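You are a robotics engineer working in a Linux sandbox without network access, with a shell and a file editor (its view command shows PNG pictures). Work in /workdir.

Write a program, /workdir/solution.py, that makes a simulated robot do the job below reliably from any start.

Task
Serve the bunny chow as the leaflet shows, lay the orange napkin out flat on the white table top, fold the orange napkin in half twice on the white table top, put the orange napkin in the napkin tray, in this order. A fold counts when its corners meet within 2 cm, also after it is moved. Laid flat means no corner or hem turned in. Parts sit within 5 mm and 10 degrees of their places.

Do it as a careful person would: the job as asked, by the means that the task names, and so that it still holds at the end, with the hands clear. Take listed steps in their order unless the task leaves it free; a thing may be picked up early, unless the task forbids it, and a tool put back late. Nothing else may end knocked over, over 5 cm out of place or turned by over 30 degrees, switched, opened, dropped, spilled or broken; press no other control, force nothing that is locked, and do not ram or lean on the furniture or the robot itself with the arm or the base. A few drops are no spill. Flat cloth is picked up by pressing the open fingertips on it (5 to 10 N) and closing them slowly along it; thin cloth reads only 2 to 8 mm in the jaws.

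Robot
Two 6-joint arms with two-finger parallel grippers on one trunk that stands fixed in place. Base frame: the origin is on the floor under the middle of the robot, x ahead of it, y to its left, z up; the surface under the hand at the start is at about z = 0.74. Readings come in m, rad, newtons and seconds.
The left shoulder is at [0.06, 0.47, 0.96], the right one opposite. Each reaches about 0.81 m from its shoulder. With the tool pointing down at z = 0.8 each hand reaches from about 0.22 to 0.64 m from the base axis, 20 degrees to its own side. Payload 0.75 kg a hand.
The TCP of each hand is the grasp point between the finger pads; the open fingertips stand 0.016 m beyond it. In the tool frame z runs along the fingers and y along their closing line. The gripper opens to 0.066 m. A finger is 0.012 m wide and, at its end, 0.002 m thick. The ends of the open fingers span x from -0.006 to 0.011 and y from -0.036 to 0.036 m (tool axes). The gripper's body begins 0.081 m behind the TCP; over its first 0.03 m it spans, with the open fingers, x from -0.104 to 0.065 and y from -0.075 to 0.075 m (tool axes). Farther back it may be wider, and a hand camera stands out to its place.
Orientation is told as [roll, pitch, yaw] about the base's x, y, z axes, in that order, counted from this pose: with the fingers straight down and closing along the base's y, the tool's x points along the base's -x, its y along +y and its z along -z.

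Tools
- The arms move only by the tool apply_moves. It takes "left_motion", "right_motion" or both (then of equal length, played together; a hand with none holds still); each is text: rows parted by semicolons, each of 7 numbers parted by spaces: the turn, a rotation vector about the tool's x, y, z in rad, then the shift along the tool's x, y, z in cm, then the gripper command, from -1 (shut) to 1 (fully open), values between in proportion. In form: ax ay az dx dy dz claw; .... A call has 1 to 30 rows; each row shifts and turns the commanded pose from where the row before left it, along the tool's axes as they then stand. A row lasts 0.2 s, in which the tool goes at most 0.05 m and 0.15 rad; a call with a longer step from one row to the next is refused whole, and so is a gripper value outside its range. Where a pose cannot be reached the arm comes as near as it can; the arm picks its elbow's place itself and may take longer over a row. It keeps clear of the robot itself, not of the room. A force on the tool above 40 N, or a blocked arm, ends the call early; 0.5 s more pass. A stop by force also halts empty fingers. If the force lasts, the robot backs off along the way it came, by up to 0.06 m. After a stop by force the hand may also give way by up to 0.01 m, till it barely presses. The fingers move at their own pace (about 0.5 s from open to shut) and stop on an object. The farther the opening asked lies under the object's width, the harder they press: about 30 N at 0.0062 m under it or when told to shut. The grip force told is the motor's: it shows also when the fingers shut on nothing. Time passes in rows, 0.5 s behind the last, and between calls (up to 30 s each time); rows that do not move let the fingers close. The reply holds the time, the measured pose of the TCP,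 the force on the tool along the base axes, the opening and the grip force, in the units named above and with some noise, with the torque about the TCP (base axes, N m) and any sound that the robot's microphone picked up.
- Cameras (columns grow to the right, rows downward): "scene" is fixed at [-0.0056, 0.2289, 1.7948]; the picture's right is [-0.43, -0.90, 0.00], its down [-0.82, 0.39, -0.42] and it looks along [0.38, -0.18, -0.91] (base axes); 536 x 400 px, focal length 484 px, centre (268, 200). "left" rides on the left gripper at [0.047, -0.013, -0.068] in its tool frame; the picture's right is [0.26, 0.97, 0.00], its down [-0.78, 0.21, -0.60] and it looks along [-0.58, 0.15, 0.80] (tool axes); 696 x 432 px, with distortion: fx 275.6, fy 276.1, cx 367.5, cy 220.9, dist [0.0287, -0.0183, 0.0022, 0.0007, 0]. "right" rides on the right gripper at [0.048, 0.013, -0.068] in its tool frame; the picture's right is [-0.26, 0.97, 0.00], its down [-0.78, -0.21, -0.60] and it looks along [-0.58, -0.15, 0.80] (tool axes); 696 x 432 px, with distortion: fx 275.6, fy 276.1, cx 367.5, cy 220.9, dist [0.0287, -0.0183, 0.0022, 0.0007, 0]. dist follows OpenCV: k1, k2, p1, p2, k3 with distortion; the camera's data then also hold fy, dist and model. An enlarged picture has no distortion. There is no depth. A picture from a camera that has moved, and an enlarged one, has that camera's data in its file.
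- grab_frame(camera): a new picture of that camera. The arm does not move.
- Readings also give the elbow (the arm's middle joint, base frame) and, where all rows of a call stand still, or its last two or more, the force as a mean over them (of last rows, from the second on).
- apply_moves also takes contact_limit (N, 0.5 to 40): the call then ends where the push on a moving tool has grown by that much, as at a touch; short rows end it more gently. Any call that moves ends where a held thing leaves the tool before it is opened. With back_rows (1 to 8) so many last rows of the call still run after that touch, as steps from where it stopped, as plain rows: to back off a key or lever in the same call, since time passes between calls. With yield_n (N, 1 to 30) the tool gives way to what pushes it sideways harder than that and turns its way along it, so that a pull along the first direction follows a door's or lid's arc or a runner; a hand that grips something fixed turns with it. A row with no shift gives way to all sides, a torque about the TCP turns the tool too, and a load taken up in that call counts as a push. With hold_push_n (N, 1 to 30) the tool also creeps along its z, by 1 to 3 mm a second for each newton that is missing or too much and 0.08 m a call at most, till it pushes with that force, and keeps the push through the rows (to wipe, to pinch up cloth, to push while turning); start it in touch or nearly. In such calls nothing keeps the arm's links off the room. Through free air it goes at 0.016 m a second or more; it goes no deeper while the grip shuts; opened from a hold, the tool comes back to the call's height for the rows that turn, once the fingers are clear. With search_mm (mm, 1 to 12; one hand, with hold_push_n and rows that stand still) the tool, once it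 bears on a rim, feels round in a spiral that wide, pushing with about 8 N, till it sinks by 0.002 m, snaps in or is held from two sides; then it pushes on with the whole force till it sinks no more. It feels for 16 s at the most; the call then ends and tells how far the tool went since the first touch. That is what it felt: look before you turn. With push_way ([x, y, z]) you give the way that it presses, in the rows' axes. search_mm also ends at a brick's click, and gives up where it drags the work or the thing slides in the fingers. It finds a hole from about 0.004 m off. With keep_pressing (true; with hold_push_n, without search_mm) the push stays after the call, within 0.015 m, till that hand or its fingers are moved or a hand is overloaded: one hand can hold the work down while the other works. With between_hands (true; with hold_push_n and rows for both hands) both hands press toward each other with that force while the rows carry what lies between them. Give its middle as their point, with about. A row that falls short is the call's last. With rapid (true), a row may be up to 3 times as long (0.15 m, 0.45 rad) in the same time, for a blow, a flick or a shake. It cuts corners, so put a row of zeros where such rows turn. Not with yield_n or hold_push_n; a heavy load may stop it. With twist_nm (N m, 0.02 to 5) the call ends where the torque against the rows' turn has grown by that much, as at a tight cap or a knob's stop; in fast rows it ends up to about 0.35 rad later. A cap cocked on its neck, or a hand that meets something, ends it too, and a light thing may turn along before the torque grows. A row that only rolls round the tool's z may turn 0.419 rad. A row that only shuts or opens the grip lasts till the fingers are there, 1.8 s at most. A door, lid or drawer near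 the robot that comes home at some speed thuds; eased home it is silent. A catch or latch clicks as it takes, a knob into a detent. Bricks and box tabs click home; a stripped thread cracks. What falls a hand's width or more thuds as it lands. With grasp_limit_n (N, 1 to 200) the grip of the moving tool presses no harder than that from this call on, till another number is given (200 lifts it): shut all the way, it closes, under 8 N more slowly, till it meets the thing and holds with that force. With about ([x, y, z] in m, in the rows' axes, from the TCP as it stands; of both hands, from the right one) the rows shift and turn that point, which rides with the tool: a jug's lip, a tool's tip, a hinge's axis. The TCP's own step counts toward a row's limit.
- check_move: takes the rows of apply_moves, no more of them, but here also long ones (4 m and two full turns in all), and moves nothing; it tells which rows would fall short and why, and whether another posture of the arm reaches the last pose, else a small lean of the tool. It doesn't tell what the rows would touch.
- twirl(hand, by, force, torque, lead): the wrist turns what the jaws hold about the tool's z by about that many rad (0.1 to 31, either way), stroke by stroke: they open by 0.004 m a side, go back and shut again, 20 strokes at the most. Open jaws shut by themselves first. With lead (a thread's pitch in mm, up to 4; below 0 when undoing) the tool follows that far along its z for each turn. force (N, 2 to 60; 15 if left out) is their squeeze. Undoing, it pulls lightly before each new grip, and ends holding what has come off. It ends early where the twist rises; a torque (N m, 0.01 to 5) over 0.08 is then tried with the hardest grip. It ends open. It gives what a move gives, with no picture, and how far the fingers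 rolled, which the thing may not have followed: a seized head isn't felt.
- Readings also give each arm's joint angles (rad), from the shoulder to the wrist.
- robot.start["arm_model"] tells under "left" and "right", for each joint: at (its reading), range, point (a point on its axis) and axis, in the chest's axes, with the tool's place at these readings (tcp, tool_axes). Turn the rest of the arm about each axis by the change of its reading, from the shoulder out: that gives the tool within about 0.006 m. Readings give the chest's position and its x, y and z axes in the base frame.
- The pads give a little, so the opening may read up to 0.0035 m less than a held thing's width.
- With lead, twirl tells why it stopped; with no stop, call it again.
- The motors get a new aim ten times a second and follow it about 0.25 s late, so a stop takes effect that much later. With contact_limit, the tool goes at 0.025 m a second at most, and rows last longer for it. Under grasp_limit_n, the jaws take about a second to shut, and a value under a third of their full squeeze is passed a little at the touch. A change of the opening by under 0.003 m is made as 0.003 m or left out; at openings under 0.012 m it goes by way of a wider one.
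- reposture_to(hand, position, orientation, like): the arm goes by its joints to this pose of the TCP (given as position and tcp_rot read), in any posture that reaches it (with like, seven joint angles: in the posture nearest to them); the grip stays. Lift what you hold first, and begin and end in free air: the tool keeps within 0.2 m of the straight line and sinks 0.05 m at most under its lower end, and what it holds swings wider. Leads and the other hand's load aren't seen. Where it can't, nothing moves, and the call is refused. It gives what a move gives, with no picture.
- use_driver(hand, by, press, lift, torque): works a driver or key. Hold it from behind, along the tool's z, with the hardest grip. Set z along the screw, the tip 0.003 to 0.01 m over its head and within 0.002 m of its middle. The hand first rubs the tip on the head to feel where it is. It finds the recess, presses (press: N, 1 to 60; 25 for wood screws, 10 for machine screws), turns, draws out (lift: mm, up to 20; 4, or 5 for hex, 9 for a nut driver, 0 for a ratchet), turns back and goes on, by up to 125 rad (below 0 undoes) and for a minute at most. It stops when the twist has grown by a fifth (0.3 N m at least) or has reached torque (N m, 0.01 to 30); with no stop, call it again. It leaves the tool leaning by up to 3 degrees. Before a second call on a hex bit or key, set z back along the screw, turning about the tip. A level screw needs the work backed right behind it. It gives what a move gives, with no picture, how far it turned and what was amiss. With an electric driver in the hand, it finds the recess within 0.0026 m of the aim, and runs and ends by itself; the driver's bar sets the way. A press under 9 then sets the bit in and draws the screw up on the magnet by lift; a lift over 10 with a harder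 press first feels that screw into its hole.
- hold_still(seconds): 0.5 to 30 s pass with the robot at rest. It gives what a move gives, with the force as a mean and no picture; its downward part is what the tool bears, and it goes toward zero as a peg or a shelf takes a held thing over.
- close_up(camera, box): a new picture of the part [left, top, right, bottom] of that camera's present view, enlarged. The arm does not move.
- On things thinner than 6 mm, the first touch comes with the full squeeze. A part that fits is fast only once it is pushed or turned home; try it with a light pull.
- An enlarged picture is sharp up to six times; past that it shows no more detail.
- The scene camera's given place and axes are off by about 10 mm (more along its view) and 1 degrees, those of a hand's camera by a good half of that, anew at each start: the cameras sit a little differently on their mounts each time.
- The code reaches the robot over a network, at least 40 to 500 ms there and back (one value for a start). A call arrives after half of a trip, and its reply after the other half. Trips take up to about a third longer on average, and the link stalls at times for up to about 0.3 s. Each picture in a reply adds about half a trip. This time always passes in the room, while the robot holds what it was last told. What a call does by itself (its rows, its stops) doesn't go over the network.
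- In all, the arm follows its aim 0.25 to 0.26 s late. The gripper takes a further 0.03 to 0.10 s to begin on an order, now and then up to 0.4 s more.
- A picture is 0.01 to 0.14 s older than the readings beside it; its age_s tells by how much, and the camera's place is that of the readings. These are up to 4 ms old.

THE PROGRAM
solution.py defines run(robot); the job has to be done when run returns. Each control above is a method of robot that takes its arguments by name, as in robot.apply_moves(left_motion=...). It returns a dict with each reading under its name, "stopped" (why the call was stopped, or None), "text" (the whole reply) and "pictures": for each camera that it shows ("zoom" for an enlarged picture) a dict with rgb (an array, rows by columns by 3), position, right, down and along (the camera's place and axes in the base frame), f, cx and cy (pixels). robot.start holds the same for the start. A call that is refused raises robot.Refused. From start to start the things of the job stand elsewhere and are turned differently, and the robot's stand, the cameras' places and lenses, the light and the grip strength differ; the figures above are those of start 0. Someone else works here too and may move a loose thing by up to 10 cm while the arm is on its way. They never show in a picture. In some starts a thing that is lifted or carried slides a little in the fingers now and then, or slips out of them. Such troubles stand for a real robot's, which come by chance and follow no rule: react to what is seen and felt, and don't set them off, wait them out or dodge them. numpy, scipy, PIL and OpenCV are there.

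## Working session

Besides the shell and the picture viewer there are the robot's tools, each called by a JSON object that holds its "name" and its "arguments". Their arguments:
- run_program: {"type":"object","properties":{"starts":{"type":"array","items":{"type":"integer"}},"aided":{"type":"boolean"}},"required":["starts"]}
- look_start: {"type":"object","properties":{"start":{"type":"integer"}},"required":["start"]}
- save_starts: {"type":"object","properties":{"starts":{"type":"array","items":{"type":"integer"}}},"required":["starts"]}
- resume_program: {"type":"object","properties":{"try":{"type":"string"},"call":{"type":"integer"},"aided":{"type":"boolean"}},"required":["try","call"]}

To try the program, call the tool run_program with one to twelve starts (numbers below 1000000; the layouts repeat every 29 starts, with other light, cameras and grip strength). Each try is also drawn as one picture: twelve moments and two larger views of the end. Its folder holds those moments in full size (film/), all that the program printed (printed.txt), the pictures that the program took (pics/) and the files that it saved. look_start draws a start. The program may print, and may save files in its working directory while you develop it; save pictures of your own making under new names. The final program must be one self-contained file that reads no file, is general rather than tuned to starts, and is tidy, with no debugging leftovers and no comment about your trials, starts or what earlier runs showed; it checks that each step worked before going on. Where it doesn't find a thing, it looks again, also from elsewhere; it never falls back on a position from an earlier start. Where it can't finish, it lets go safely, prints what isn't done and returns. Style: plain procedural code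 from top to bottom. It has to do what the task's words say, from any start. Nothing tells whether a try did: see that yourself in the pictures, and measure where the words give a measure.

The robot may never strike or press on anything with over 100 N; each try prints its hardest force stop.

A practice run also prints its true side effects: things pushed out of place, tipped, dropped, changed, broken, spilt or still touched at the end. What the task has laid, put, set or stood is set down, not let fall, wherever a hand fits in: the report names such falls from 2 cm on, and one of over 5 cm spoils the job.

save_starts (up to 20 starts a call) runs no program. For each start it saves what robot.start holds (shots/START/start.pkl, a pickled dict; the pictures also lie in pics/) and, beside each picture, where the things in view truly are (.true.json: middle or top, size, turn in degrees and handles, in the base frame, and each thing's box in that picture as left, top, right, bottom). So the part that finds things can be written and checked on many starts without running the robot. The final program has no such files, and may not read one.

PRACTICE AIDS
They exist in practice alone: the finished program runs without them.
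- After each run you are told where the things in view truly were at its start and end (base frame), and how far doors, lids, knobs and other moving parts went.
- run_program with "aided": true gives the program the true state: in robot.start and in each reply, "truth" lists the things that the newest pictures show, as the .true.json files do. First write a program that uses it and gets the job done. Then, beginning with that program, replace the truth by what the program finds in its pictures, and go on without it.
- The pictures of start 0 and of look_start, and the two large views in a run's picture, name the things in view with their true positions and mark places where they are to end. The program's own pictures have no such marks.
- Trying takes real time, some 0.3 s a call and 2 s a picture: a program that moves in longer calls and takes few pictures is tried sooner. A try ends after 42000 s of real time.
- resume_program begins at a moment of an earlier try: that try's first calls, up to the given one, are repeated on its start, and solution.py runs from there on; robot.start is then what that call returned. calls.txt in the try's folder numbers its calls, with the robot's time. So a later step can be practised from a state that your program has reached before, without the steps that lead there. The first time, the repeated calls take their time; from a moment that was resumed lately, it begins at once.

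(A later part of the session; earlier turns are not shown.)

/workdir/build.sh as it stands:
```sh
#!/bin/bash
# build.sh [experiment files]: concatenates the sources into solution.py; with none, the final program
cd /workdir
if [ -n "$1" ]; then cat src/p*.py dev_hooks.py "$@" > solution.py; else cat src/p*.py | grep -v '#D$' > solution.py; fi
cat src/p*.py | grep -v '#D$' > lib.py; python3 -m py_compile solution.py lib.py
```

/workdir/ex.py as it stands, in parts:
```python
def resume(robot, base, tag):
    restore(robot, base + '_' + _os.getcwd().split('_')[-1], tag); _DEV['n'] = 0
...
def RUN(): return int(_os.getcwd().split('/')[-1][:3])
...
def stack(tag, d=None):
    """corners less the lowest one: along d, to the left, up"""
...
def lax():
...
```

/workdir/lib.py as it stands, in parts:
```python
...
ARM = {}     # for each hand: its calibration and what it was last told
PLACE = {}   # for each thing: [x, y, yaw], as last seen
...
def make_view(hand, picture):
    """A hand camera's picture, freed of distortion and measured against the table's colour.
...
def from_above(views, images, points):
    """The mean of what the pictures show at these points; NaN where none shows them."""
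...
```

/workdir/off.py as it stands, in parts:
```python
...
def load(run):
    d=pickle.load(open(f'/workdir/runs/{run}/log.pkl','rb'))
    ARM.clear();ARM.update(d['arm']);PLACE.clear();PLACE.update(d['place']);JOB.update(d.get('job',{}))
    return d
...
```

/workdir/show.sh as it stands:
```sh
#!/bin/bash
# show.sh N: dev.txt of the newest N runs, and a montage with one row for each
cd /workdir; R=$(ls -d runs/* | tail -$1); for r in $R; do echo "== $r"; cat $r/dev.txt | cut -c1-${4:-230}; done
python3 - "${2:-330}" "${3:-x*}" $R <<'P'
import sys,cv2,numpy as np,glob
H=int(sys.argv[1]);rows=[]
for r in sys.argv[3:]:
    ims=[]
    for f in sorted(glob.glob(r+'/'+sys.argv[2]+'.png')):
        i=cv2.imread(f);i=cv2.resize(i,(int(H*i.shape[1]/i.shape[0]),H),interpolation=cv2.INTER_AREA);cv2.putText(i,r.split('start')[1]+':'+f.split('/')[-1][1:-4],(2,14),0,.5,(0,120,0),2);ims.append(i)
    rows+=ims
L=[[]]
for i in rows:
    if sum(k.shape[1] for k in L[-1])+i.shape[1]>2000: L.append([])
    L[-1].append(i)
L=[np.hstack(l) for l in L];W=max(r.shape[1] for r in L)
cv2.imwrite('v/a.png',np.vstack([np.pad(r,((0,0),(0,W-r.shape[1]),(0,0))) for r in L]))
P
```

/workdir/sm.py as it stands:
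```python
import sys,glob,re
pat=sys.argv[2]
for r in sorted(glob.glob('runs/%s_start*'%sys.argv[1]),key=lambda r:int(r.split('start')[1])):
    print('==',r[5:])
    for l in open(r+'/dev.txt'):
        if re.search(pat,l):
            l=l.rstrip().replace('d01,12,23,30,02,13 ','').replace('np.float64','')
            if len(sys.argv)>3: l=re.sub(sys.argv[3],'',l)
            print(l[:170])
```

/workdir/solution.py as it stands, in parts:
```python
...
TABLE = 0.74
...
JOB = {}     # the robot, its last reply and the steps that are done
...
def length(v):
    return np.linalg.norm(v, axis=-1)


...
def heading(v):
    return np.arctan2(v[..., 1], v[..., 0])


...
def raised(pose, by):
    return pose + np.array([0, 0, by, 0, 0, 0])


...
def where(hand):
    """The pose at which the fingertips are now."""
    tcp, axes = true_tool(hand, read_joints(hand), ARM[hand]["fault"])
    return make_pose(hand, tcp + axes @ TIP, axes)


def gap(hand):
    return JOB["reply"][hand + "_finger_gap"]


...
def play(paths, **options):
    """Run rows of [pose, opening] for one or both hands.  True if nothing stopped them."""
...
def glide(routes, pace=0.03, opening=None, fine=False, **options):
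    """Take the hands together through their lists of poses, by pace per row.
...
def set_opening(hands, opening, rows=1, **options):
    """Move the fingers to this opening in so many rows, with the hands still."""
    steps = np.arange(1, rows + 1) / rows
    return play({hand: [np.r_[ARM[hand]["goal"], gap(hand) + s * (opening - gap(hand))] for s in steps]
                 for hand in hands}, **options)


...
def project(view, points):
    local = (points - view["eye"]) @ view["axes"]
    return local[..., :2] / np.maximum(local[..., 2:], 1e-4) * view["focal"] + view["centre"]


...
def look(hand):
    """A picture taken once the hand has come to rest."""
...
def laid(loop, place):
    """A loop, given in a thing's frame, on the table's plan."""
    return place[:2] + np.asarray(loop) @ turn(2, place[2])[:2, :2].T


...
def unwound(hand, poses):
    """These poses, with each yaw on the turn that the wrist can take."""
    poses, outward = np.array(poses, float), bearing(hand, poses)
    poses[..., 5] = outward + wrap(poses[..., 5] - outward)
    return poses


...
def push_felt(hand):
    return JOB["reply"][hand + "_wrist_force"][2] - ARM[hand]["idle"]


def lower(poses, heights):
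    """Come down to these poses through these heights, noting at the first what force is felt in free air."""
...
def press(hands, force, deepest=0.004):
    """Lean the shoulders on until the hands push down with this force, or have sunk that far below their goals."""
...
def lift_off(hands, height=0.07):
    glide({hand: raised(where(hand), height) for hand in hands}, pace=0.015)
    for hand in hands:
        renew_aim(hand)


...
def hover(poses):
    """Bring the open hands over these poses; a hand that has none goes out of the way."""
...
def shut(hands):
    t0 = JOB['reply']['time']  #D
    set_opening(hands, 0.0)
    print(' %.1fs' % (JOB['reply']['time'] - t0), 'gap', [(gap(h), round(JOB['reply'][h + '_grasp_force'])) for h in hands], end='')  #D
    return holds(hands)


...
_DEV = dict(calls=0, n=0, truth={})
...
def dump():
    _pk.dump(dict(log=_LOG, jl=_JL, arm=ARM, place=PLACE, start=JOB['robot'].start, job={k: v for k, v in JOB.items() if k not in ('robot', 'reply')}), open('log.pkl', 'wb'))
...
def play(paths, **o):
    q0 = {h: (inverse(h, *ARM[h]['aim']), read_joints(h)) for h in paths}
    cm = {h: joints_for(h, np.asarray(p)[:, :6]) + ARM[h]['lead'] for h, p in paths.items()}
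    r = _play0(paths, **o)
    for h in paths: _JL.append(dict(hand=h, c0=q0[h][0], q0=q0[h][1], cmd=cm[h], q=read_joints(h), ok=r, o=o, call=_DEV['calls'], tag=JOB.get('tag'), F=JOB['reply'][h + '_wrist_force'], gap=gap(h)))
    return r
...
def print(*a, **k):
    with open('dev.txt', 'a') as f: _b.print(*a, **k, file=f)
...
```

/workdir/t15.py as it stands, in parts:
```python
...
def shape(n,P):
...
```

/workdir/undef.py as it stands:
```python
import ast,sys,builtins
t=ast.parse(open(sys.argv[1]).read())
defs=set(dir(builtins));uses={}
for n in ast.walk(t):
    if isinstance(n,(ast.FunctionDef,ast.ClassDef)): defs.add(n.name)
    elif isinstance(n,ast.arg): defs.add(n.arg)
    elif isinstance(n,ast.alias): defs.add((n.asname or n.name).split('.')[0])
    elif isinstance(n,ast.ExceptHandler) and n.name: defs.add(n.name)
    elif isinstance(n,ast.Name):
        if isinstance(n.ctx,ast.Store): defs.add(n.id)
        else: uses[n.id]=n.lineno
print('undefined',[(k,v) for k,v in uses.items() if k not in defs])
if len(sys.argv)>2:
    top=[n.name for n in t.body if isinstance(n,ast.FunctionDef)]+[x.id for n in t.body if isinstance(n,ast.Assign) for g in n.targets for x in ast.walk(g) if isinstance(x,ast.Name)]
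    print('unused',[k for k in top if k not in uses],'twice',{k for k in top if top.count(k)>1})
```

View /workdir/v/a.png

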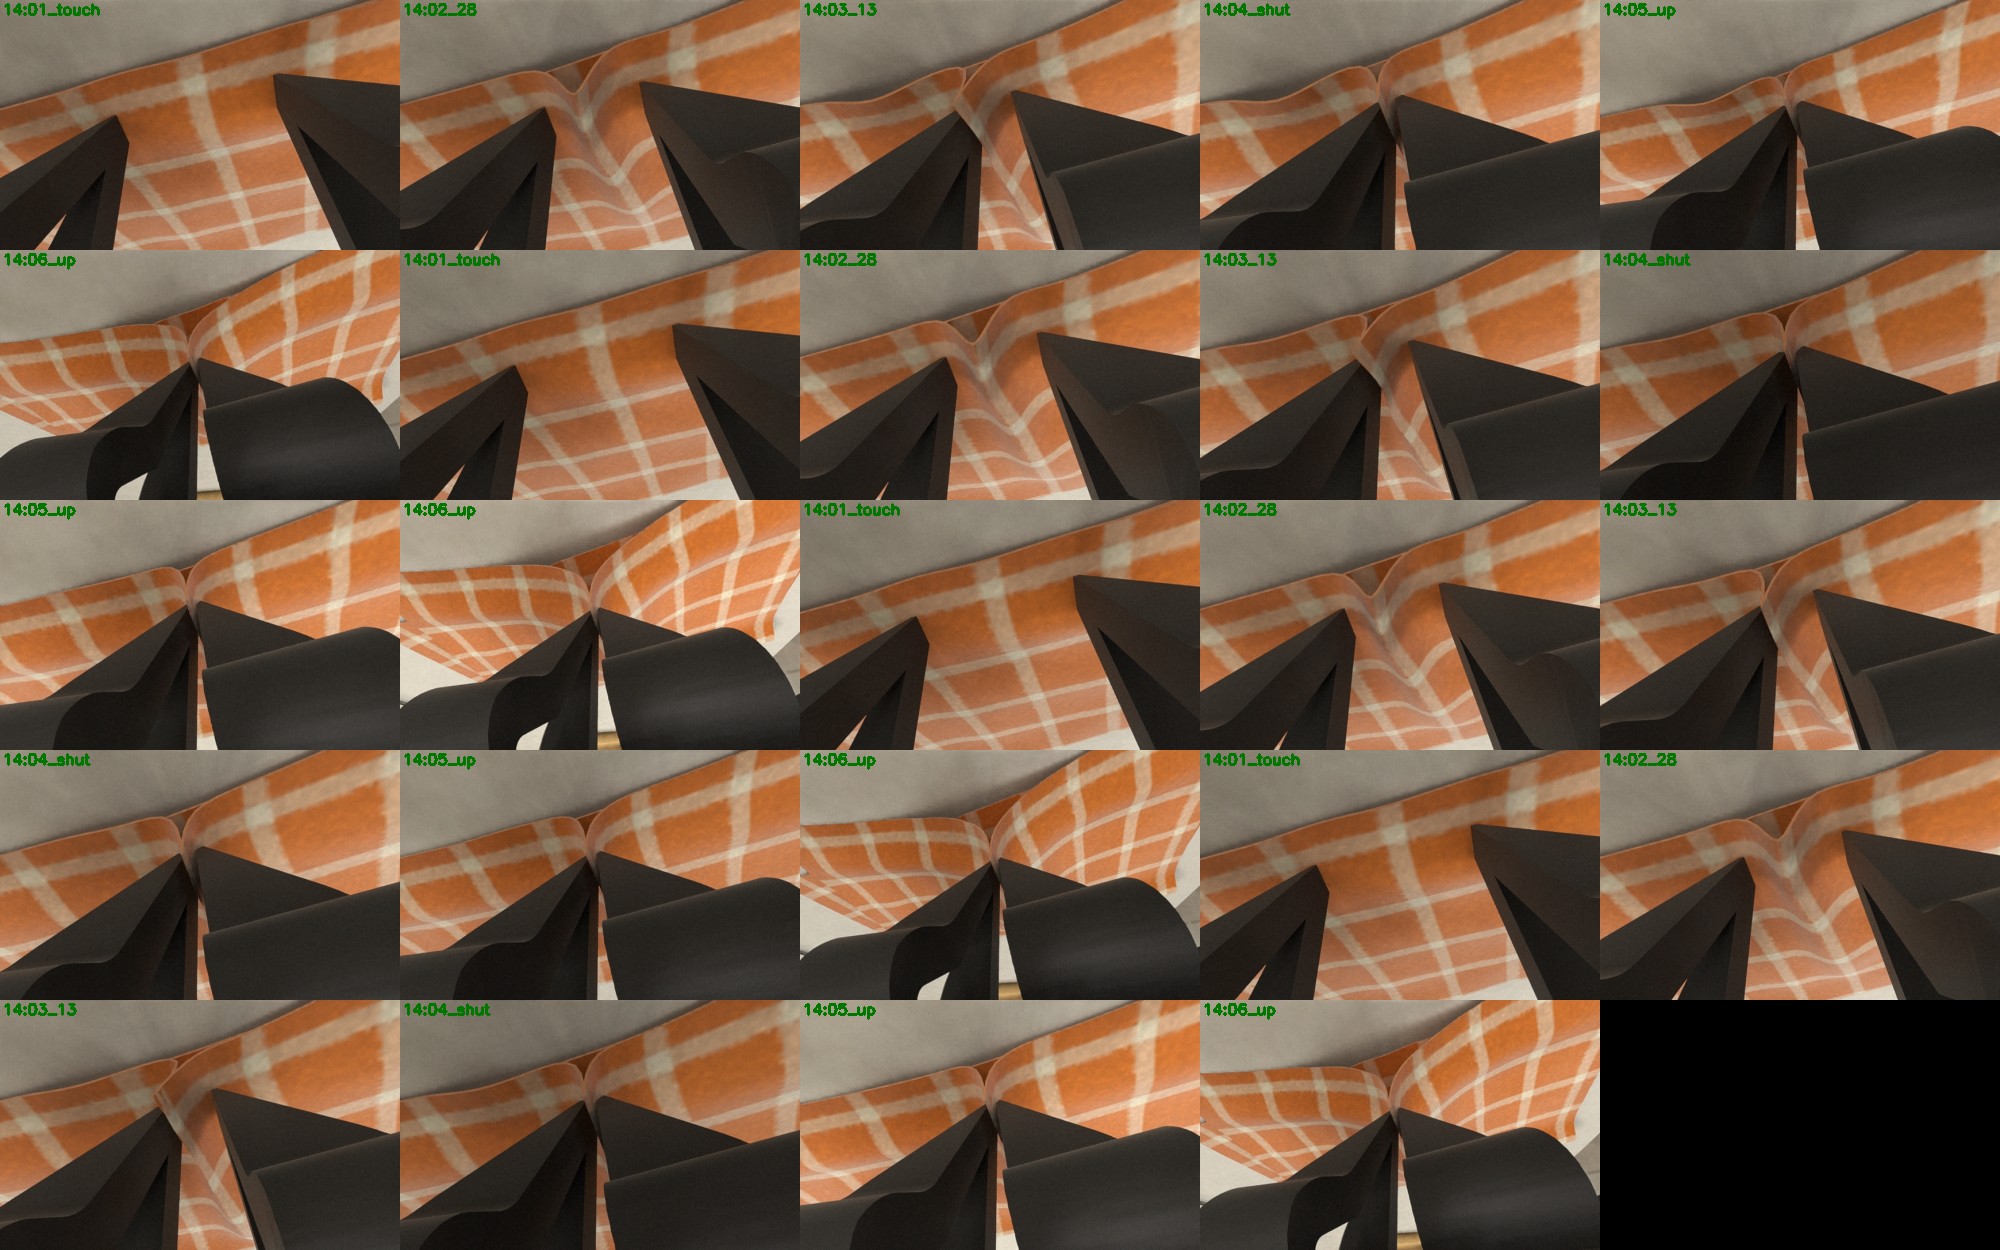

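```bash
cd /workdir; cat >> ex.py <<'E'
def zoom(tag,hand='right',r=.035):
    v=look(hand);t=where(hand)[:3]+[0,0,.006];u=project(v,np.array([t]))[0];s=r*276/length(v['eye']-t)
    p=JOB['robot'].close_up(camera=hand,box=[int(max(0,u[0]-s*1.3)),int(max(0,u[1]-s)),int(min(696,u[0]+s*1.3)),int(min(432,u[1]+s))])['pictures']['zoom']
    _DEV['n']+=1;cv2.imwrite('x%02d_%s.png'%(_DEV['n'],tag),p['rgb'][...,::-1])
E
cat > e45.py <<'E'
def run(robot):
    resume(robot,'122','turned');lax()
    op,F,inset,push,op0=[(.046,8,.016,.010,.056),(.046,8,.020,.018,.056),(.046,8,.025,.028,.056),(.046,8,.02,.018,.066)][(RUN()-131)%4];print(op,F,inset,push,op0)
    h='right';Q=JOB['Q'];stack('start',np.array([-1.,0]))
    near,far=Q[2,:2],Q[3,:2];yaw=heading(far-near);at=lambda i:laid([length(far-near)/2,i],np.r_[near,yaw])
    try:
        b=lambda o:unwound(h,[*at(op0-.008-o/2),TABLE+.001,.07,-.2,yaw])
        g={h:b(op0)};hover(g);glide({h:raised(g[h],.04)},pace=.015,opening=op0,grasp_limit_n=200);lower(g,[.022,.01,.003]);press(g,8,.02)
        print('touch',((where(h)-g[h])*1e3).round()[:3],push_felt(h));zoom('touch',r=.045)
        play({h:[np.r_[raised(b(o),.003),o] for o in np.linspace(op0,op0-.008-push,7)[1:]]});stack('bumped %.4f'%gap(h));zoom('bump',r=.045)
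        lift_off(g,.04);stack('left')
        g={h:unwound(h,[*at(inset),TABLE,0,-.35,yaw+np.pi/2])}
        glide({h:raised(g[h],.04)},pace=.015,opening=op);lower(g,[.022,.01,.003]);press(g,F,.02)
        print('touch',((where(h)-g[h])*1e3).round()[:3],push_felt(h));zoom('touch')
        set_opening(g,.028,3);print(gap(h));zoom('28')
        set_opening(g,.013,3);print(gap(h),push_felt(h));stack('gathered')
        shut(g);stack('shut')
        for z in (.05,.09):
            glide({h:raised(g[h],z)},pace=.008);stack('up %.2f %.4f %.0f'%(z,gap(h),JOB['reply'][h+'_grasp_force']))
            if z<.06: zoom('up',r=.035+z/2)
    finally: dump()
E
./build.sh ex.py e45.py && python3 undef.py solution.py
```

```text
undefined []
```

{"name": "resume_program", "arguments": {"try": "122_start14", "call": 379, "aided": true}}

```text
start 14: the program ran to its end; ended at 642 s after 35 calls; force stops 0; side effects: bc napkin is still touched; picture: runs/131_start14/film.png
truly, at the start (base frame, m): serving board middle [0.342, -0.11, 0.748], turned -89.0 degrees; curry-filled loaf middle [0.513, -0.287, 0.77], turned -31.0 degrees; bread plug middle [0.606, -0.083, 0.752], turned 174.0 degrees; sambal spoon middle [0.574, 0.01, 0.746], turned -164.0 degrees; carrot sambal dish middle [0.433, -0.435, 0.756], turned -149.0 degrees; chutney dish middle [0.612, -0.211, 0.756], turned -106.0 degrees; raita dish middle [0.633, -0.367, 0.756], turned -51.0 degrees; orange napkin middle [0.487, 0.172, 0.758], its own corners [[0.466, 0.178, 0.74], [0.434, 0.091, 0.757], [0.5, 0.05, 0.741], [0.572, 0.255, 0.741]], 31% lying open; white table top top [0.556, 0.04, 0.74], turned -90.0 degrees; tray top [0.516, 0.475, 0.745], turned -113.0 degrees
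truly, at the end (base frame, m): serving board middle [0.362, -0.278, 0.748], turned -85.0 degrees; curry-filled loaf middle [0.355, -0.216, 0.779], turned 95.0 degrees; bread plug middle [0.355, -0.215, 0.812], turned -85.0 degrees; sambal spoon middle [0.311, -0.321, 0.755], turned -83.0 degrees; carrot sambal dish middle [0.413, -0.285, 0.765], turned 125.0 degrees; chutney dish middle [0.418, -0.349, 0.765], turned -126.0 degrees; raita dish middle [0.361, -0.322, 0.765], turned -51.0 degrees; orange napkin middle [0.41, -0.024, 0.76], its own corners [[0.515, -0.097, 0.741], [0.319, -0.11, 0.741], [0.316, -0.108, 0.741], [0.494, -0.108, 0.741]], 39% lying open; white table top top [0.556, 0.04, 0.74], turned -90.0 degrees; tray top [0.516, 0.475, 0.745], turned -113.0 degrees; leaflet middle [0.765, -0.085, 0.873], turned -92.0 degrees; napkin tray middle [0.516, 0.475, 0.754], turned -113.0 degrees
```

{"name": "resume_program", "arguments": {"try": "122_start14", "call": 379, "aided": true}}

```text
start 14: the program ran to its end; ended at 641 s after 35 calls; force stops 0; side effects: bc napkin is still touched; picture: runs/132_start14/film.png
truly, at the start (base frame, m): serving board middle [0.342, -0.11, 0.748], turned -89.0 degrees; curry-filled loaf middle [0.513, -0.287, 0.77], turned -31.0 degrees; bread plug middle [0.606, -0.083, 0.752], turned 174.0 degrees; sambal spoon middle [0.574, 0.01, 0.746], turned -164.0 degrees; carrot sambal dish middle [0.433, -0.435, 0.756], turned -149.0 degrees; chutney dish middle [0.612, -0.211, 0.756], turned -106.0 degrees; raita dish middle [0.633, -0.367, 0.756], turned -51.0 degrees; orange napkin middle [0.487, 0.172, 0.758], its own corners [[0.466, 0.178, 0.74], [0.434, 0.091, 0.757], [0.5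, 0.05, 0.741], [0.572, 0.255, 0.741]], 31% lying open; white table top top [0.556, 0.04, 0.74], turned -90.0 degrees; tray top [0.516, 0.475, 0.745], turned -113.0 degrees
truly, at the end (base frame, m): serving board middle [0.362, -0.278, 0.748], turned -85.0 degrees; curry-filled loaf middle [0.355, -0.216, 0.779], turned 95.0 degrees; bread plug middle [0.355, -0.215, 0.812], turned -85.0 degrees; sambal spoon middle [0.311, -0.321, 0.755], turned -83.0 degrees; carrot sambal dish middle [0.413, -0.285, 0.765], turned 125.0 degrees; chutney dish middle [0.418, -0.349, 0.765], turned -126.0 degrees; raita dish middle [0.361, -0.322, 0.765], turned -51.0 degrees; orange napkin middle [0.418, -0.025, 0.755], its own corners [[0.529, -0.102, 0.741], [0.33, -0.12, 0.741], [0.329, -0.119, 0.741], [0.519, -0.104, 0.742]], 43% lying open; white table top top [0.556, 0.04, 0.74], turned -90.0 degrees; tray top [0.516, 0.475, 0.745], turned -113.0 degrees; leaflet middle [0.765, -0.085, 0.873], turned -92.0 degrees; napkin tray middle [0.516, 0.475, 0.754], turned -113.0 degrees
```

{"name": "resume_program", "arguments": {"try": "122_start14", "call": 379, "aided": true}}

```text
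start 14: the program ran to its end; ended at 641 s after 34 calls; force stops 0; side effects: bc napkin is still touched; picture: runs/133_start14/film.png
truly, at the start (base frame, m): serving board middle [0.342, -0.11, 0.748], turned -89.0 degrees; curry-filled loaf middle [0.513, -0.287, 0.77], turned -31.0 degrees; bread plug middle [0.606, -0.083, 0.752], turned 174.0 degrees; sambal spoon middle [0.574, 0.01, 0.746], turned -164.0 degrees; carrot sambal dish middle [0.433, -0.435, 0.756], turned -149.0 degrees; chutney dish middle [0.612, -0.211, 0.756], turned -106.0 degrees; raita dish middle [0.633, -0.367, 0.756], turned -51.0 degrees; orange napkin middle [0.487, 0.172, 0.758], its own corners [[0.466, 0.178, 0.74], [0.434, 0.091, 0.757], [0.5, 0.05, 0.741], [0.572, 0.255, 0.741]], 31% lying open; white table top top [0.556, 0.04, 0.74], turned -90.0 degrees; tray top [0.516, 0.475, 0.745], turned -113.0 degrees
truly, at the end (base frame, m): serving board middle [0.362, -0.278, 0.748], turned -85.0 degrees; curry-filled loaf middle [0.355, -0.216, 0.779], turned 95.0 degrees; bread plug middle [0.355, -0.215, 0.812], turned -85.0 degrees; sambal spoon middle [0.311, -0.321, 0.755], turned -83.0 degrees; carrot sambal dish middle [0.413, -0.285, 0.765], turned 125.0 degrees; chutney dish middle [0.418, -0.349, 0.765], turned -126.0 degrees; raita dish middle [0.361, -0.322, 0.765], turned -51.0 degrees; orange napkin middle [0.412, -0.012, 0.763], its own corners [[0.516, -0.075, 0.741], [0.341, -0.105, 0.741], [0.339, -0.107, 0.742], [0.499, -0.078, 0.741]], 37% lying open; white table top top [0.556, 0.04, 0.74], turned -90.0 degrees; tray top [0.516, 0.475, 0.745], turned -113.0 degrees; leaflet middle [0.765, -0.085, 0.873], turned -92.0 degrees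; napkin tray middle [0.516, 0.475, 0.754], turned -113.0 degrees
```

```bash
cd /workdir; ./show.sh 3 300
```

```text
== runs/131_start14
0.046 8 0.016 0.01 0.056
start 1>2: -8,7,0 0>2: -301,-25,0 3>2: -295,-15,0 | z 1 top 15 max 302
touch [-1. -2.  3.] 10.8
bumped 0.0387 1>2: -9,7,0 0>2: -300,-25,0 3>2: -293,-15,0 | z 1 top 14 max 301
   [392] stop: row 3 (right hand): the held thing left the tool; the comma []
left 1>2: -8,7,0 0>2: -301,-24,0 3>2: -294,-14,0 | z 1 top 15 max 302
touch [1. 0. 5.] 7.1000000000000005
0.0283
0.0118 6.2
gathered 1>2: -6,4,0 0>2: -263,-21,0 3>2: -252,-13,0 | z 1 top 21 max 264
 5.6s gap [(0.0032, 10)]shut 1>2: -3,3,0 0>2: -254,-22,0 3>2: -239,-11,0 | z 1 top 23 max 255
up 0.05 0.0032 9 1>2: -3,3,0 0>2: -251,-11,0 3>2: -232,2,0 | z 1 top 41 max 251
up 0.09 0.0032 10 1>2: -3,2,0 0>2: -199,-11,0 3>2: -178,0,0 | z 1 top 79 max 199
== runs/132_start14
0.046 8 0.02 0.018 0.056
start 1>2: -8,7,0 0>2: -301,-25,0 3>2: -295,-15,0 | z 1 top 15 max 302
touch [-1. -0.  3.] 7.3
bumped 0.0295 1>2: -9,7,0 0>2: -297,-26,0 3>2: -290,-17,0 | z 1 top 14 max 298
left 1>2: -8,7,0 0>2: -298,-25,0 3>2: -291,-16,0 | z 1 top 14 max 299
touch [-0.  2.  5.] 9.1
0.027
0.0115 7.5
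gathered 1>2: -1,1,0 0>2: -259,-34,0 3>2: -253,-30,1 | z 1 top 19 max 261
 5.6s gap [(0.003, 7)]shut 1>2: 0,1,-1 0>2: -249,-37,-1 3>2: -241,-33,0 | z 2 top 20 max 252
up 0.05 0.0030 6 1>2: -1,1,0 0>2: -249,-24,0 3>2: -240,-21,1 | z 1 top 40 max 250
up 0.09 0.0030 6 1>2: -1,1,0 0>2: -200,-17,0 3>2: -190,-15,1 | z 1 top 77 max 201
== runs/133_start14
0.046 8 0.025 0.028 0.056
start 1>2: -8,7,0 0>2: -301,-25,0 3>2: -295,-15,0 | z 1 top 15 max 302
touch [-1. -0.  3.] 7.3
bumped 0.0208 1>2: -10,6,0 0>2: -287,-25,0 3>2: -282,-19,0 | z 1 top 14 max 288
left 1>2: -9,7,0 0>2: -291,-17,0 3>2: -286,-11,0 | z 1 top 11 max 291
touch [1. 1. 4.] 7.6
0.0275
0.014 5.299999999999999
gathered 1>2: -13,4,0 0>2: -257,-19,0 3>2: -252,-15,1 | z 1 top 25 max 258
 5.6s gap [(0.0055, 6)]shut 1>2: -11,1,0 0>2: -250,-22,0 3>2: -241,-18,1 | z 1 top 25 max 251
up 0.05 0.0022 33 1>2: -3,-1,-1 0>2: -229,-38,-1 3>2: -213,-32,-1 | z 2 top 46 max 232
up 0.09 0.0022 33 1>2: -2,-2,-1 0>2: -177,-32,-1 3>2: -160,-29,-1 | z 2 top 82 max 180
```

View /workdir/v/a.png

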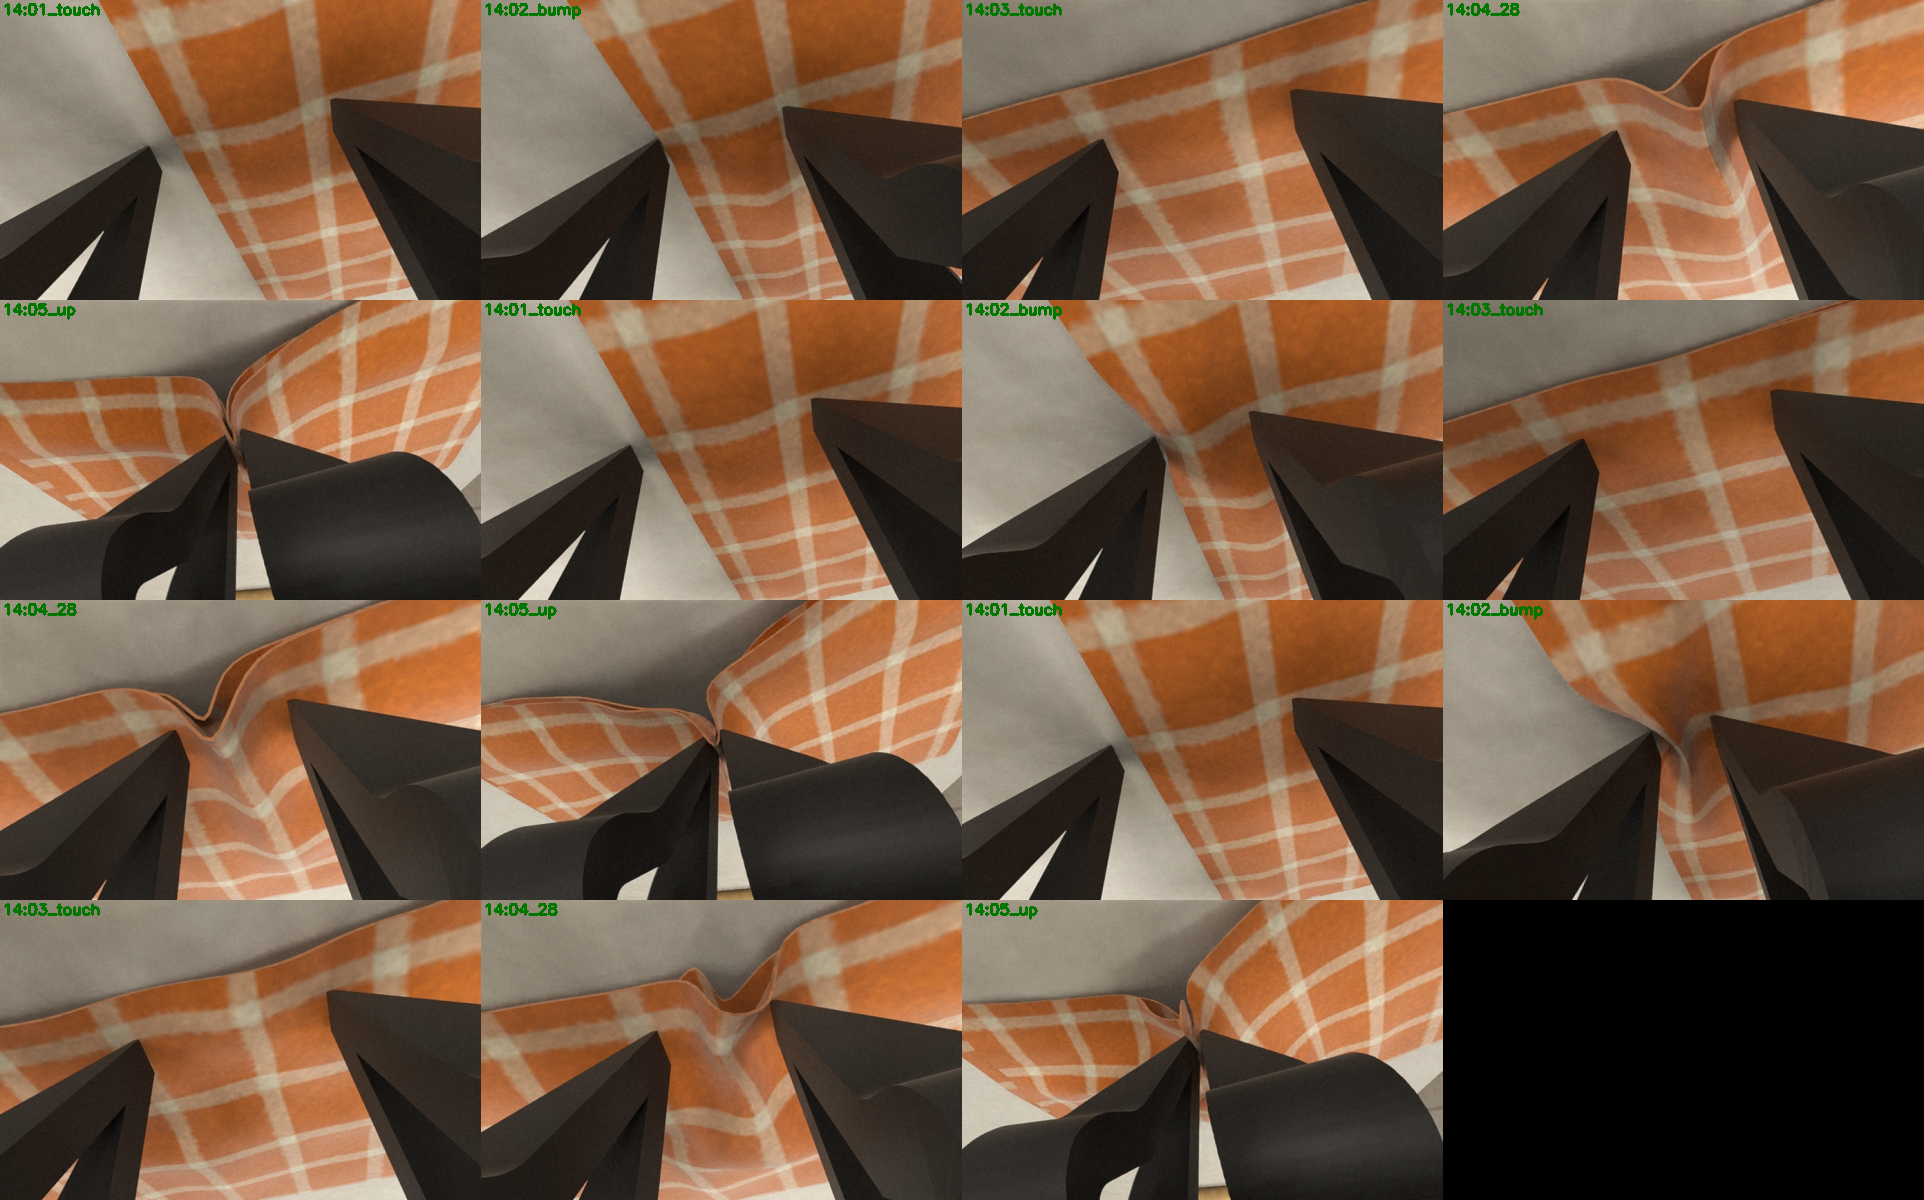

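```bash
cd /workdir; python3 - <<'E'
import cv2,glob,numpy as np
rows=[]
for s in (30,31,35,40):
    fs=sorted(glob.glob('runs/126_start%d/x*.png'%s));k=[i for i,f in enumerate(fs) if 'astride' in f][0];ims=[]
    for f in fs[k:k+4]:
        i=cv2.imread(f)
        if 'astride' in f or 'gripped' in f: i=i[100:400,200:600]
        i=cv2.resize(i,(int(330*i.shape[1]/i.shape[0]),330));cv2.putText(i,'%d %s'%(s,f.split('_')[-1]),(2,14),0,.5,(0,160,0),2);ims.append(i)
    rows.append(np.hstack(ims))
cv2.imwrite('v/a.png',np.vstack(rows))
E
python3 sm.py 126 'FOLD 2|gathered|pinched|astride|gripped|hang|low|off|F2|TRAY|carry' | awk '/^==/{p=($2~/start(35|40)/);f=0} /FOLD 2/{f=1} p&&(f||/^==/)' | cut -c1-190
```

```text
== 126_start35
FOLD 2 [-1.   -0.06] 1>2: 4,5,-1 0>2: -291,1,-1 3>2: -291,1,0 | z 2 top 12 max 296
   touch [ 2 -1  2] 14N 62 [2 2 2] 13N 62 4.3s [0.0129, 0.0138]   gathered 1>2: 4,4,-1 0>2: -243,-5,-1 3>2: -243,-6,0 | z 2 top 25 max 247
   lift [0, 0] 0 5.6s gap [(0.0049, 5), (0.0097, 26)]   pinched 1>2: 4,4,-1 0>2: -244,-5,-1 3>2: -244,-6,0 | z 2 top 19 max 248
   hang 1>2: -3,-5,-7 0>2: -19,-1,-20 3>2: -23,-8,-17 | z 35 top 168 max 29
   low [10, 4] [0.0032, 0.0097] 1>2: -11,-3,0 0>2: -28,-1,0 3>2: -30,-8,0 | z 1 top 24 max 31
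   off 1>2: -12,-3,0 0>2: -27,2,0 3>2: -26,-2,1 | z 1 top 20 max 27
F2 max 27 rel 1,-4,-1 -14,1,-1 -26,-3,-1 c3 [480. -56.   2.] open 0.28 top 20
   carry costs [208, 812, 714, 711, 508, 415, 14, 411] [0.496  0.513  1.4939]
   astride 1>2: -12,-3,0 0>2: -27,2,0 3>2: -26,-2,1 | z 1 top 25 max 27
 1.3s gap [(0.002, 27)]   gripped 1>2: -11,-4,0 0>2: -17,5,0 3>2: -16,3,1 | z 1 top 37 max 17
   hang 1>2: 10,0,-7 0>2: 24,-8,-6 3>2: 35,-28,-1 | z 40 top 181 max 45
   low [17] [0.0018] 1>2: 11,-10,3 0>2: 45,-30,-16 3>2: 64,-32,-13 | z 31 top 51 max 73
   off 1>2: 22,-15,15 0>2: 55,-35,-5 3>2: 73,-36,-1 | z 19 top 51 max 82
TRAY max 82 rel 0,-18,-4 -19,-52,16 -34,-74,1 c3 [518. 590.  18.] open 0.23 top 51
TRAY max 104 rel -2,-33,9 -18,-63,16 -38,-97,-9 c3 [489. 585.  15.] open 0.24 top 40
TRAY max 110 rel -1,-37,4 -19,-72,15 -39,-102,-11 c3 [468. 578.  17.] open 0.24 top 39
== 126_start40
FOLD 2 [-1.   -0.06] 1>2: -12,-22,-17 0>2: -293,2,-14 3>2: -292,4,-14 | z 18 top 18 max 294
 3.0s [0.011, 0.0118]   gathered 1>2: -1,-9,-20 0>2: -255,0,-17 3>2: -250,2,-17 | z 20 top 26 max 256
   lift [6, 2] 0 5.5s gap [(0.003, 7), (0.0034, 4)]   pinched 1>2: -2,4,-4 0>2: -261,1,-1 3>2: -249,9,-2 | z 5 top 27 max 261
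   hang 1>2: -14,0,-4 0>2: -23,3,0 3>2: -18,24,22 | z 26 top 175 max 37
   low [10, 7] [0.0038, 0.0042] 1>2: -8,-1,7 0>2: -7,2,9 3>2: 12,14,5 | z 1 top 20 max 25
   off 1>2: -8,0,7 0>2: -7,3,9 3>2: 11,14,5 | z 1 top 19 max 24
F2 max 24 rel 17,13,4 17,16,2 9,15,-5 c3 [469. -82.   6.] open 0.27 top 19
   carry costs [108, 5, 608, 311, 8, 304, 211, 10] [ 0.3549  0.3444 -0.0266]
   astride 1>2: -8,0,7 0>2: -7,3,9 3>2: 11,14,5 | z 1 top 19 max 24
 5.6s gap [(0.0019, 8)]   gripped 1>2: -9,-1,8 0>2: -6,-4,11 3>2: 19,6,6 | z 1 top 32 max 29
   hang 1>2: -81,118,-1 0>2: -82,116,3 3>2: 2,29,30 | z 10 top 175 max 143
   low [21] [0.0019] 1>2: -106,79,-1 0>2: -104,77,0 3>2: -7,-23,4 | z 6 top 39 max 142
   off 1>2: -106,78,-2 0>2: -103,76,0 3>2: -7,-24,4 | z 6 top 38 max 142
TRAY max 142 rel 129,48,-4 132,50,-6 19,-16,-4 c3 [287. 290.  10.] open 0.31 top 38
TRAY max 148 rel 136,43,16 141,44,11 19,-16,-4 c3 [286. 344.  10.] open 0.32 top 42
TRAY max 131 rel 108,58,40 109,58,43 25,-13,-2 c3 [289. 364.   8.] open 0.3 top 51
TRAY max 132 rel 110,57,37 112,58,40 27,-13,-1 c3 [290. 368.   7.] open 0.3 top 47
```

View /workdir/v/a.png

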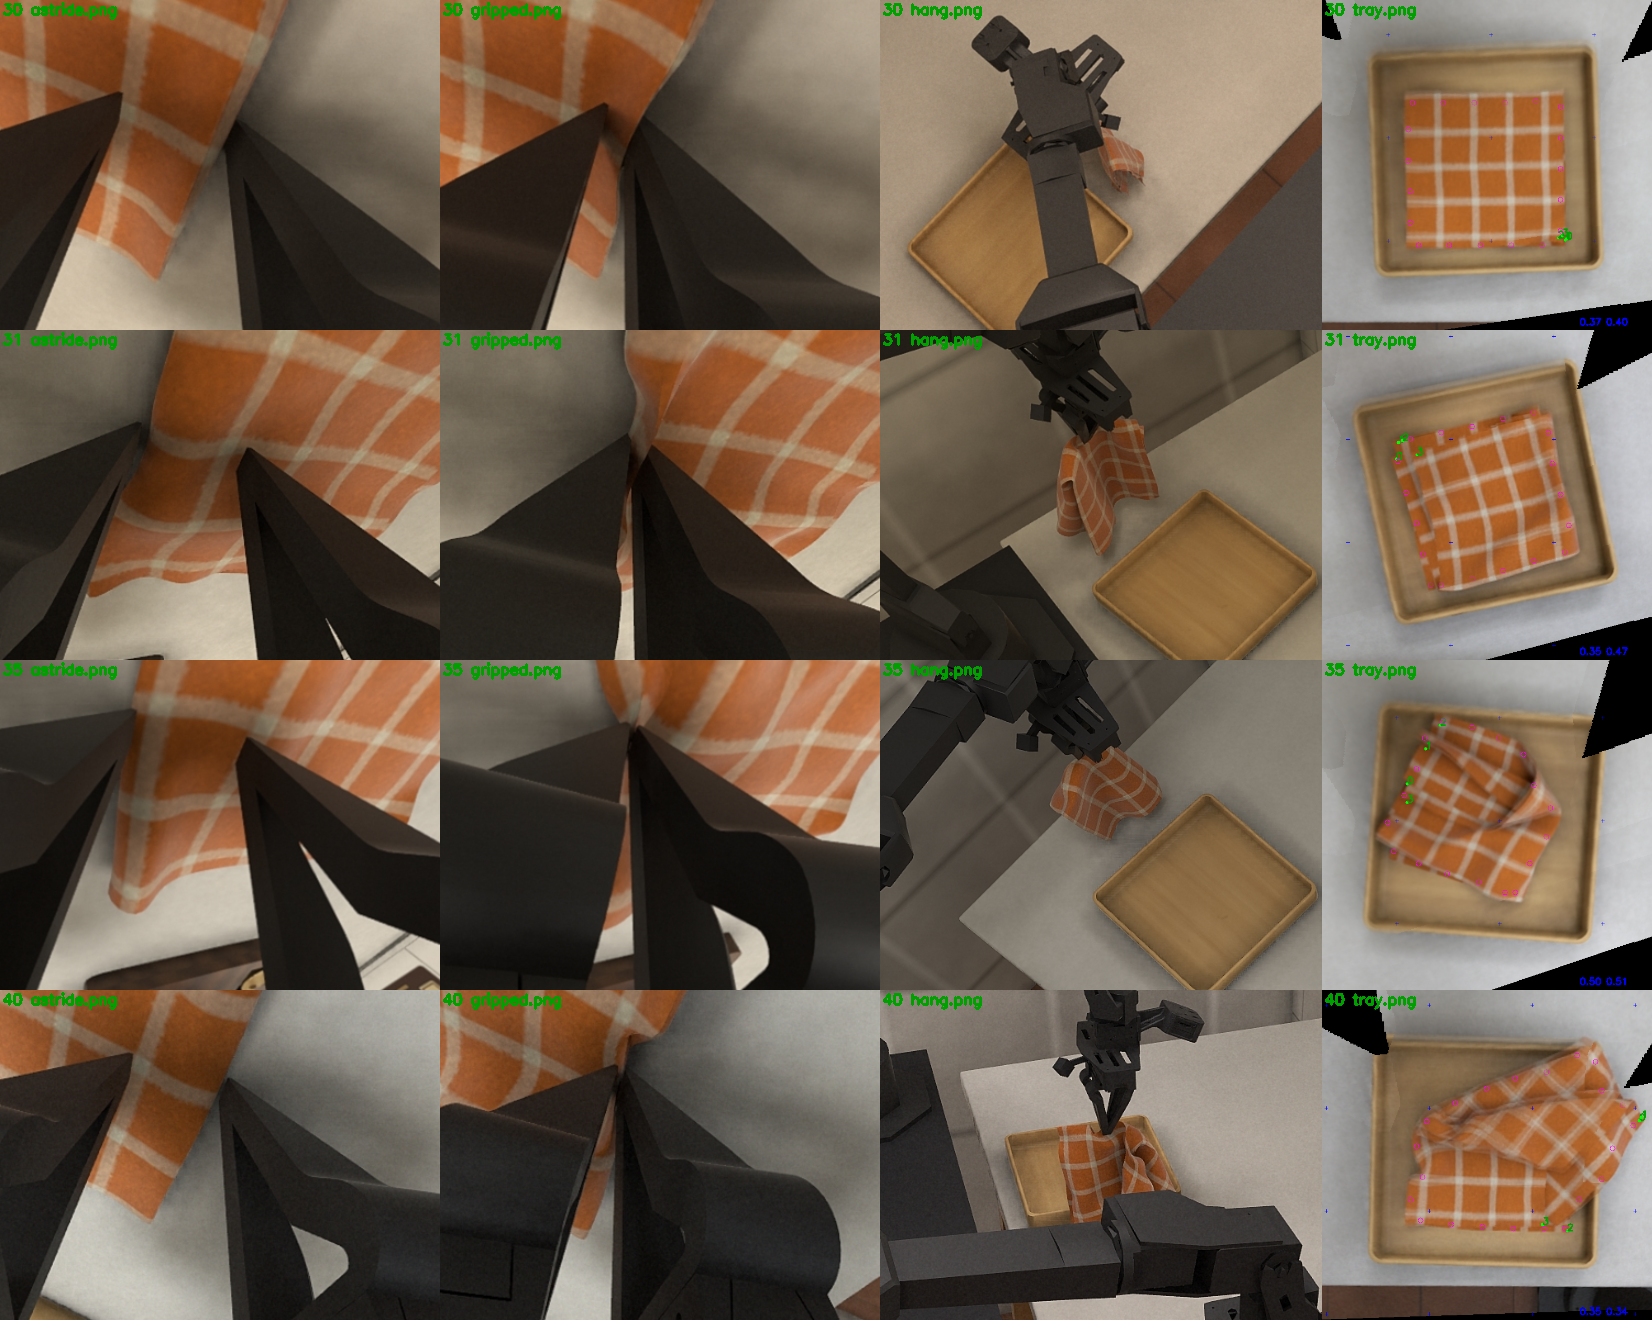

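```bash
cd /workdir; grep -n -A28 '^def likeness\|^def from_above\|^def make_view\|^def look(' src/p2_sight.py | grep -v '#D$' | cut -d- -f2- | head -120; cat > stripes.py <<'E'
import pickle,sys,cv2,numpy as np
from lib import *
import lib
ims=[]
for s in (30,35,37,41):
    d=pickle.load(open('runs/126_start%d/log.pkl'%s,'rb'))
    ck=[l for l in open('runs/126_start%d/dev.txt'%s) if l.startswith('checkpoint flat')][0];c=int(ck.split()[3])
    e=[e for e in d['log'] if e['call']<=c][-1]
    ARM.update(e['arm']);PLACE.update(e['place']);JOB['reply']=e['reply'];v=make_view(e['hand'],e['picture'])
    C=np.array([t for k,t in e['truth'].items() if 'orange' in k][0]['own_corners'])
    u=np.linspace(-.05,1.05,441)[:,None,None];w=u.reshape(1,-1,1)
    P=(1-u)*((1-w)*C[0]+w*C[3])+u*((1-w)*C[1]+w*C[2])
    im=np.dstack([from_above([v],[(v['rgb'][...,k]/v['white'][k]*200).astype(np.float32)],P) for k in (2,1,0)])
    ims.append(np.clip(np.nan_to_num(im),0,255).astype(np.uint8))
    for ax in (0,1):
        p=np.nanmedian(im[40:-40,:,0] if ax==0 else im[:,40:-40,0].T,0);p=cv2.GaussianBlur(p[None],(0,0),2)[0]
        print(s,ax,[round((i-20)/400,3) for i in range(24,417) if p[i]==p[max(0,i-15):i+15].max()])
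cv2.imwrite('v/a.png',np.hstack(ims))
E
python3 stripes.py
```

```text
64:def make_view(hand, picture):
    """A hand camera's picture, freed of distortion and measured against the table's colour.
    'tone' holds brightness, redness and yellowness as differences, 'hue' as log ratios."""
    focal = np.array([picture["f"], picture.get("fy", picture["f"])], float)
    centre = np.array([picture["cx"], picture["cy"]], float)
    matrix = np.array([[focal[0], 0, centre[0]], [0, focal[1], centre[1]], [0, 0, 1]])
    dist = np.array(picture.get("dist", np.zeros(5)), float)
    rgb = cv2.undistort(picture["rgb"], matrix, dist)
    inside = (cv2.undistort(np.full(rgb.shape[:2], 255, np.uint8), matrix, dist) == 255).astype(np.uint8)
    white = table_colour(rgb, ARM[hand]["white"])
    level = (cv2.GaussianBlur(rgb.astype(np.float32), (0, 0), 0.7) / white).astype(np.float32)
    mix = np.array([[0, 1, 0], [1, -1, 0], [0, 1, -1]], np.float32)
    offset, mounted = ARM[hand]["mount"]
    axes = camera_axes(picture) @ mounted.T
    return place_view(dict(hand=hand, rgb=rgb, inside=inside, focal=focal, centre=centre, gap=gap(hand), white=white,
                           tone=cv2.transform(level, mix), hue=cv2.transform(np.log(level + 0.045), mix),
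                           joints=inverse(hand, picture["position"] - axes @ offset, axes)))


83:def look(hand):
    """A picture taken once the hand has come to rest."""
    tcp, axes = read_tool(hand, JOB["reply"])
    last = tcp + axes @ ARM[hand]["mount"][0]
    for _ in range(4):
        picture = JOB["robot"].grab_frame(camera=hand)["pictures"][hand]
        moved, last = length(last - picture["position"]), np.array(picture["position"])
        if moved < 0.0007:
            break
    return make_view(hand, picture)


def shown(view, points):
    """The share of these points that lie in the free part of the picture."""
    return float(sample(view["free"].astype(np.float32), project(view, points)[None], 0.0).mean())


def between(value, low, high, soft):
    return np.clip(np.minimum(value - low, high - value) / soft + 0.5, 0, 1)


104:def likeness(view, stuff):
    """From 0 to 1: how much each pixel looks like this stuff; NaN where the fingers are."""
    light, red, yellow = np.moveaxis(view["hue"], -1, 0)
    if stuff == "table":
        like = between(np.hypot(red, yellow), -1, 0.055, 0.04) * between(light, -0.9, 9, 0.3)
    elif stuff == "dark wood":
        like = between(red, 0.07, 0.36, 0.06) * between(yellow - red, -0.25, 0.03, 0.06) * between(light, -9, -0.35, 0.2)
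    elif stuff == "pale wood":
        like = between(red, 0.09, 0.29, 0.05) * between(yellow - red, 0.07, 0.33, 0.06) * between(light, -1.1, 9, 0.2)
    elif stuff == "bread":
        like = between(red, 0.012, 0.1, 0.025) * between(yellow, 0.075, 0.25, 0.04) * between(light, -0.7, 9, 0.2)
    elif stuff == "orange":
        like = between(red, 0.28, 9, 0.1) * between(yellow, 0.3, 9, 0.1) * between(light, -1.3, 9, 0.2)
    elif stuff == "cloth":
        near = cv2.dilate(((red > 0.33) & (yellow > 0.2) & (light > -1.9)).astype(np.uint8), np.ones((15, 15), np.uint8))
        like = near * between(red, 0.12, 9, 0.1) * between(yellow, 0.06, 9, 0.04)
    elif stuff == "cloth on wood":
        like = cv2.morphologyEx(between(red, 0.39, 9, 0.08), cv2.MORPH_CLOSE, np.ones((17, 17), np.uint8))
    elif stuff == "chutney":
        like = between(red, 0.15, 9, 0.1) * between(red - yellow, 0.1, 9, 0.1) * between(light, -9, -0.9, 0.3)
    else:
        like = between(red, -0.09, -0.008, 0.016) * between(yellow, 0.04, 0.2, 0.03) * between(light, -0.7, 9, 0.2)
    return np.where(view["free"], like, np.nan).astype(np.float32)


def grid(low, high, step):
    """Points of a level grid: rows run along x, columns along y."""
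    return np.stack(np.meshgrid(*(np.arange(a, b, step) for a, b in zip(low, high)), indexing="ij"), -1)

-
134:def from_above(views, images, points):
    """The mean of what the pictures show at these points; NaN where none shows them."""
    total = weight = 0.0
    for view, image in zip(views, images):
        seen = sample(image, project(view, points))
        steep = (unit(view["eye"] - points)[..., 2] ** 4) * ~np.isnan(seen) * ~behind_leaflet(view["eye"], points)
        total, weight = total + np.nan_to_num(seen) * steep, weight + steep
    return np.where(weight > 0.02, total / np.maximum(weight, 1e-9), np.nan).astype(np.float32)


# ---------------------------------------------------------------- the things' shapes

def rounded(half_x, half_y, radius, centre=(0.0, 0.0)):
    """A rectangle with round corners, anticlockwise; a circle where all three sizes agree."""
    angles = (np.arange(4)[:, None] + np.linspace(0, 1, 11)) * np.pi / 2
    corners = np.array([[1, 1], [-1, 1], [-1, -1], [1, -1]]) * [half_x - radius, half_y - radius]
    points = (corners[:, None] + radius * way(angles)).reshape(-1, 2) + centre
    return points[length(points - np.roll(points, 1, 0)) > 1e-6]


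def circle(radius, centre=(0.0, 0.0)):
    return rounded(radius, radius, radius, centre)


def edge_points(loop, contrast, step):
    """Rows of [point, direction, contrast] along a closed anticlockwise loop in space.
    The contrast weighs how brightness, redness and yellowness differ inside from outside; NaN is any way."""
    ends = np.vstack([loop, loop[:1]])
    run = np.r_[0, np.cumsum(length(np.diff(ends, axis=0)))]
30 0 [0.16, 0.275, 0.393, 0.507, 0.623, 0.738, 0.863]
30 1 [0.13, 0.245, 0.362, 0.48, 0.6, 0.72, 0.838]
35 0 [0.068, 0.182, 0.295, 0.412, 0.527, 0.642, 0.757, 0.875]
35 1 [0.06, 0.172, 0.285, 0.4, 0.515, 0.627, 0.74, 0.855]
37 0 [0.062, 0.175, 0.287, 0.405, 0.52, 0.635, 0.748, 0.863]
37 1 [0.05, 0.163, 0.275, 0.39, 0.505, 0.618, 0.733, 0.848, 0.965]
41 0 [0.052, 0.165, 0.282, 0.403, 0.517, 0.627, 0.74, 0.853]
41 1 [0.033, 0.145, 0.26, 0.375, 0.49, 0.603, 0.713, 0.828]/workdir/stripes.py:16: RuntimeWarning: All-NaN slice encountered
  p=np.nanmedian(im[40:-40,:,0] if ax==0 else im[:,40:-40,0].T,0);p=cv2.GaussianBlur(p[None],(0,0),2)[0]
```

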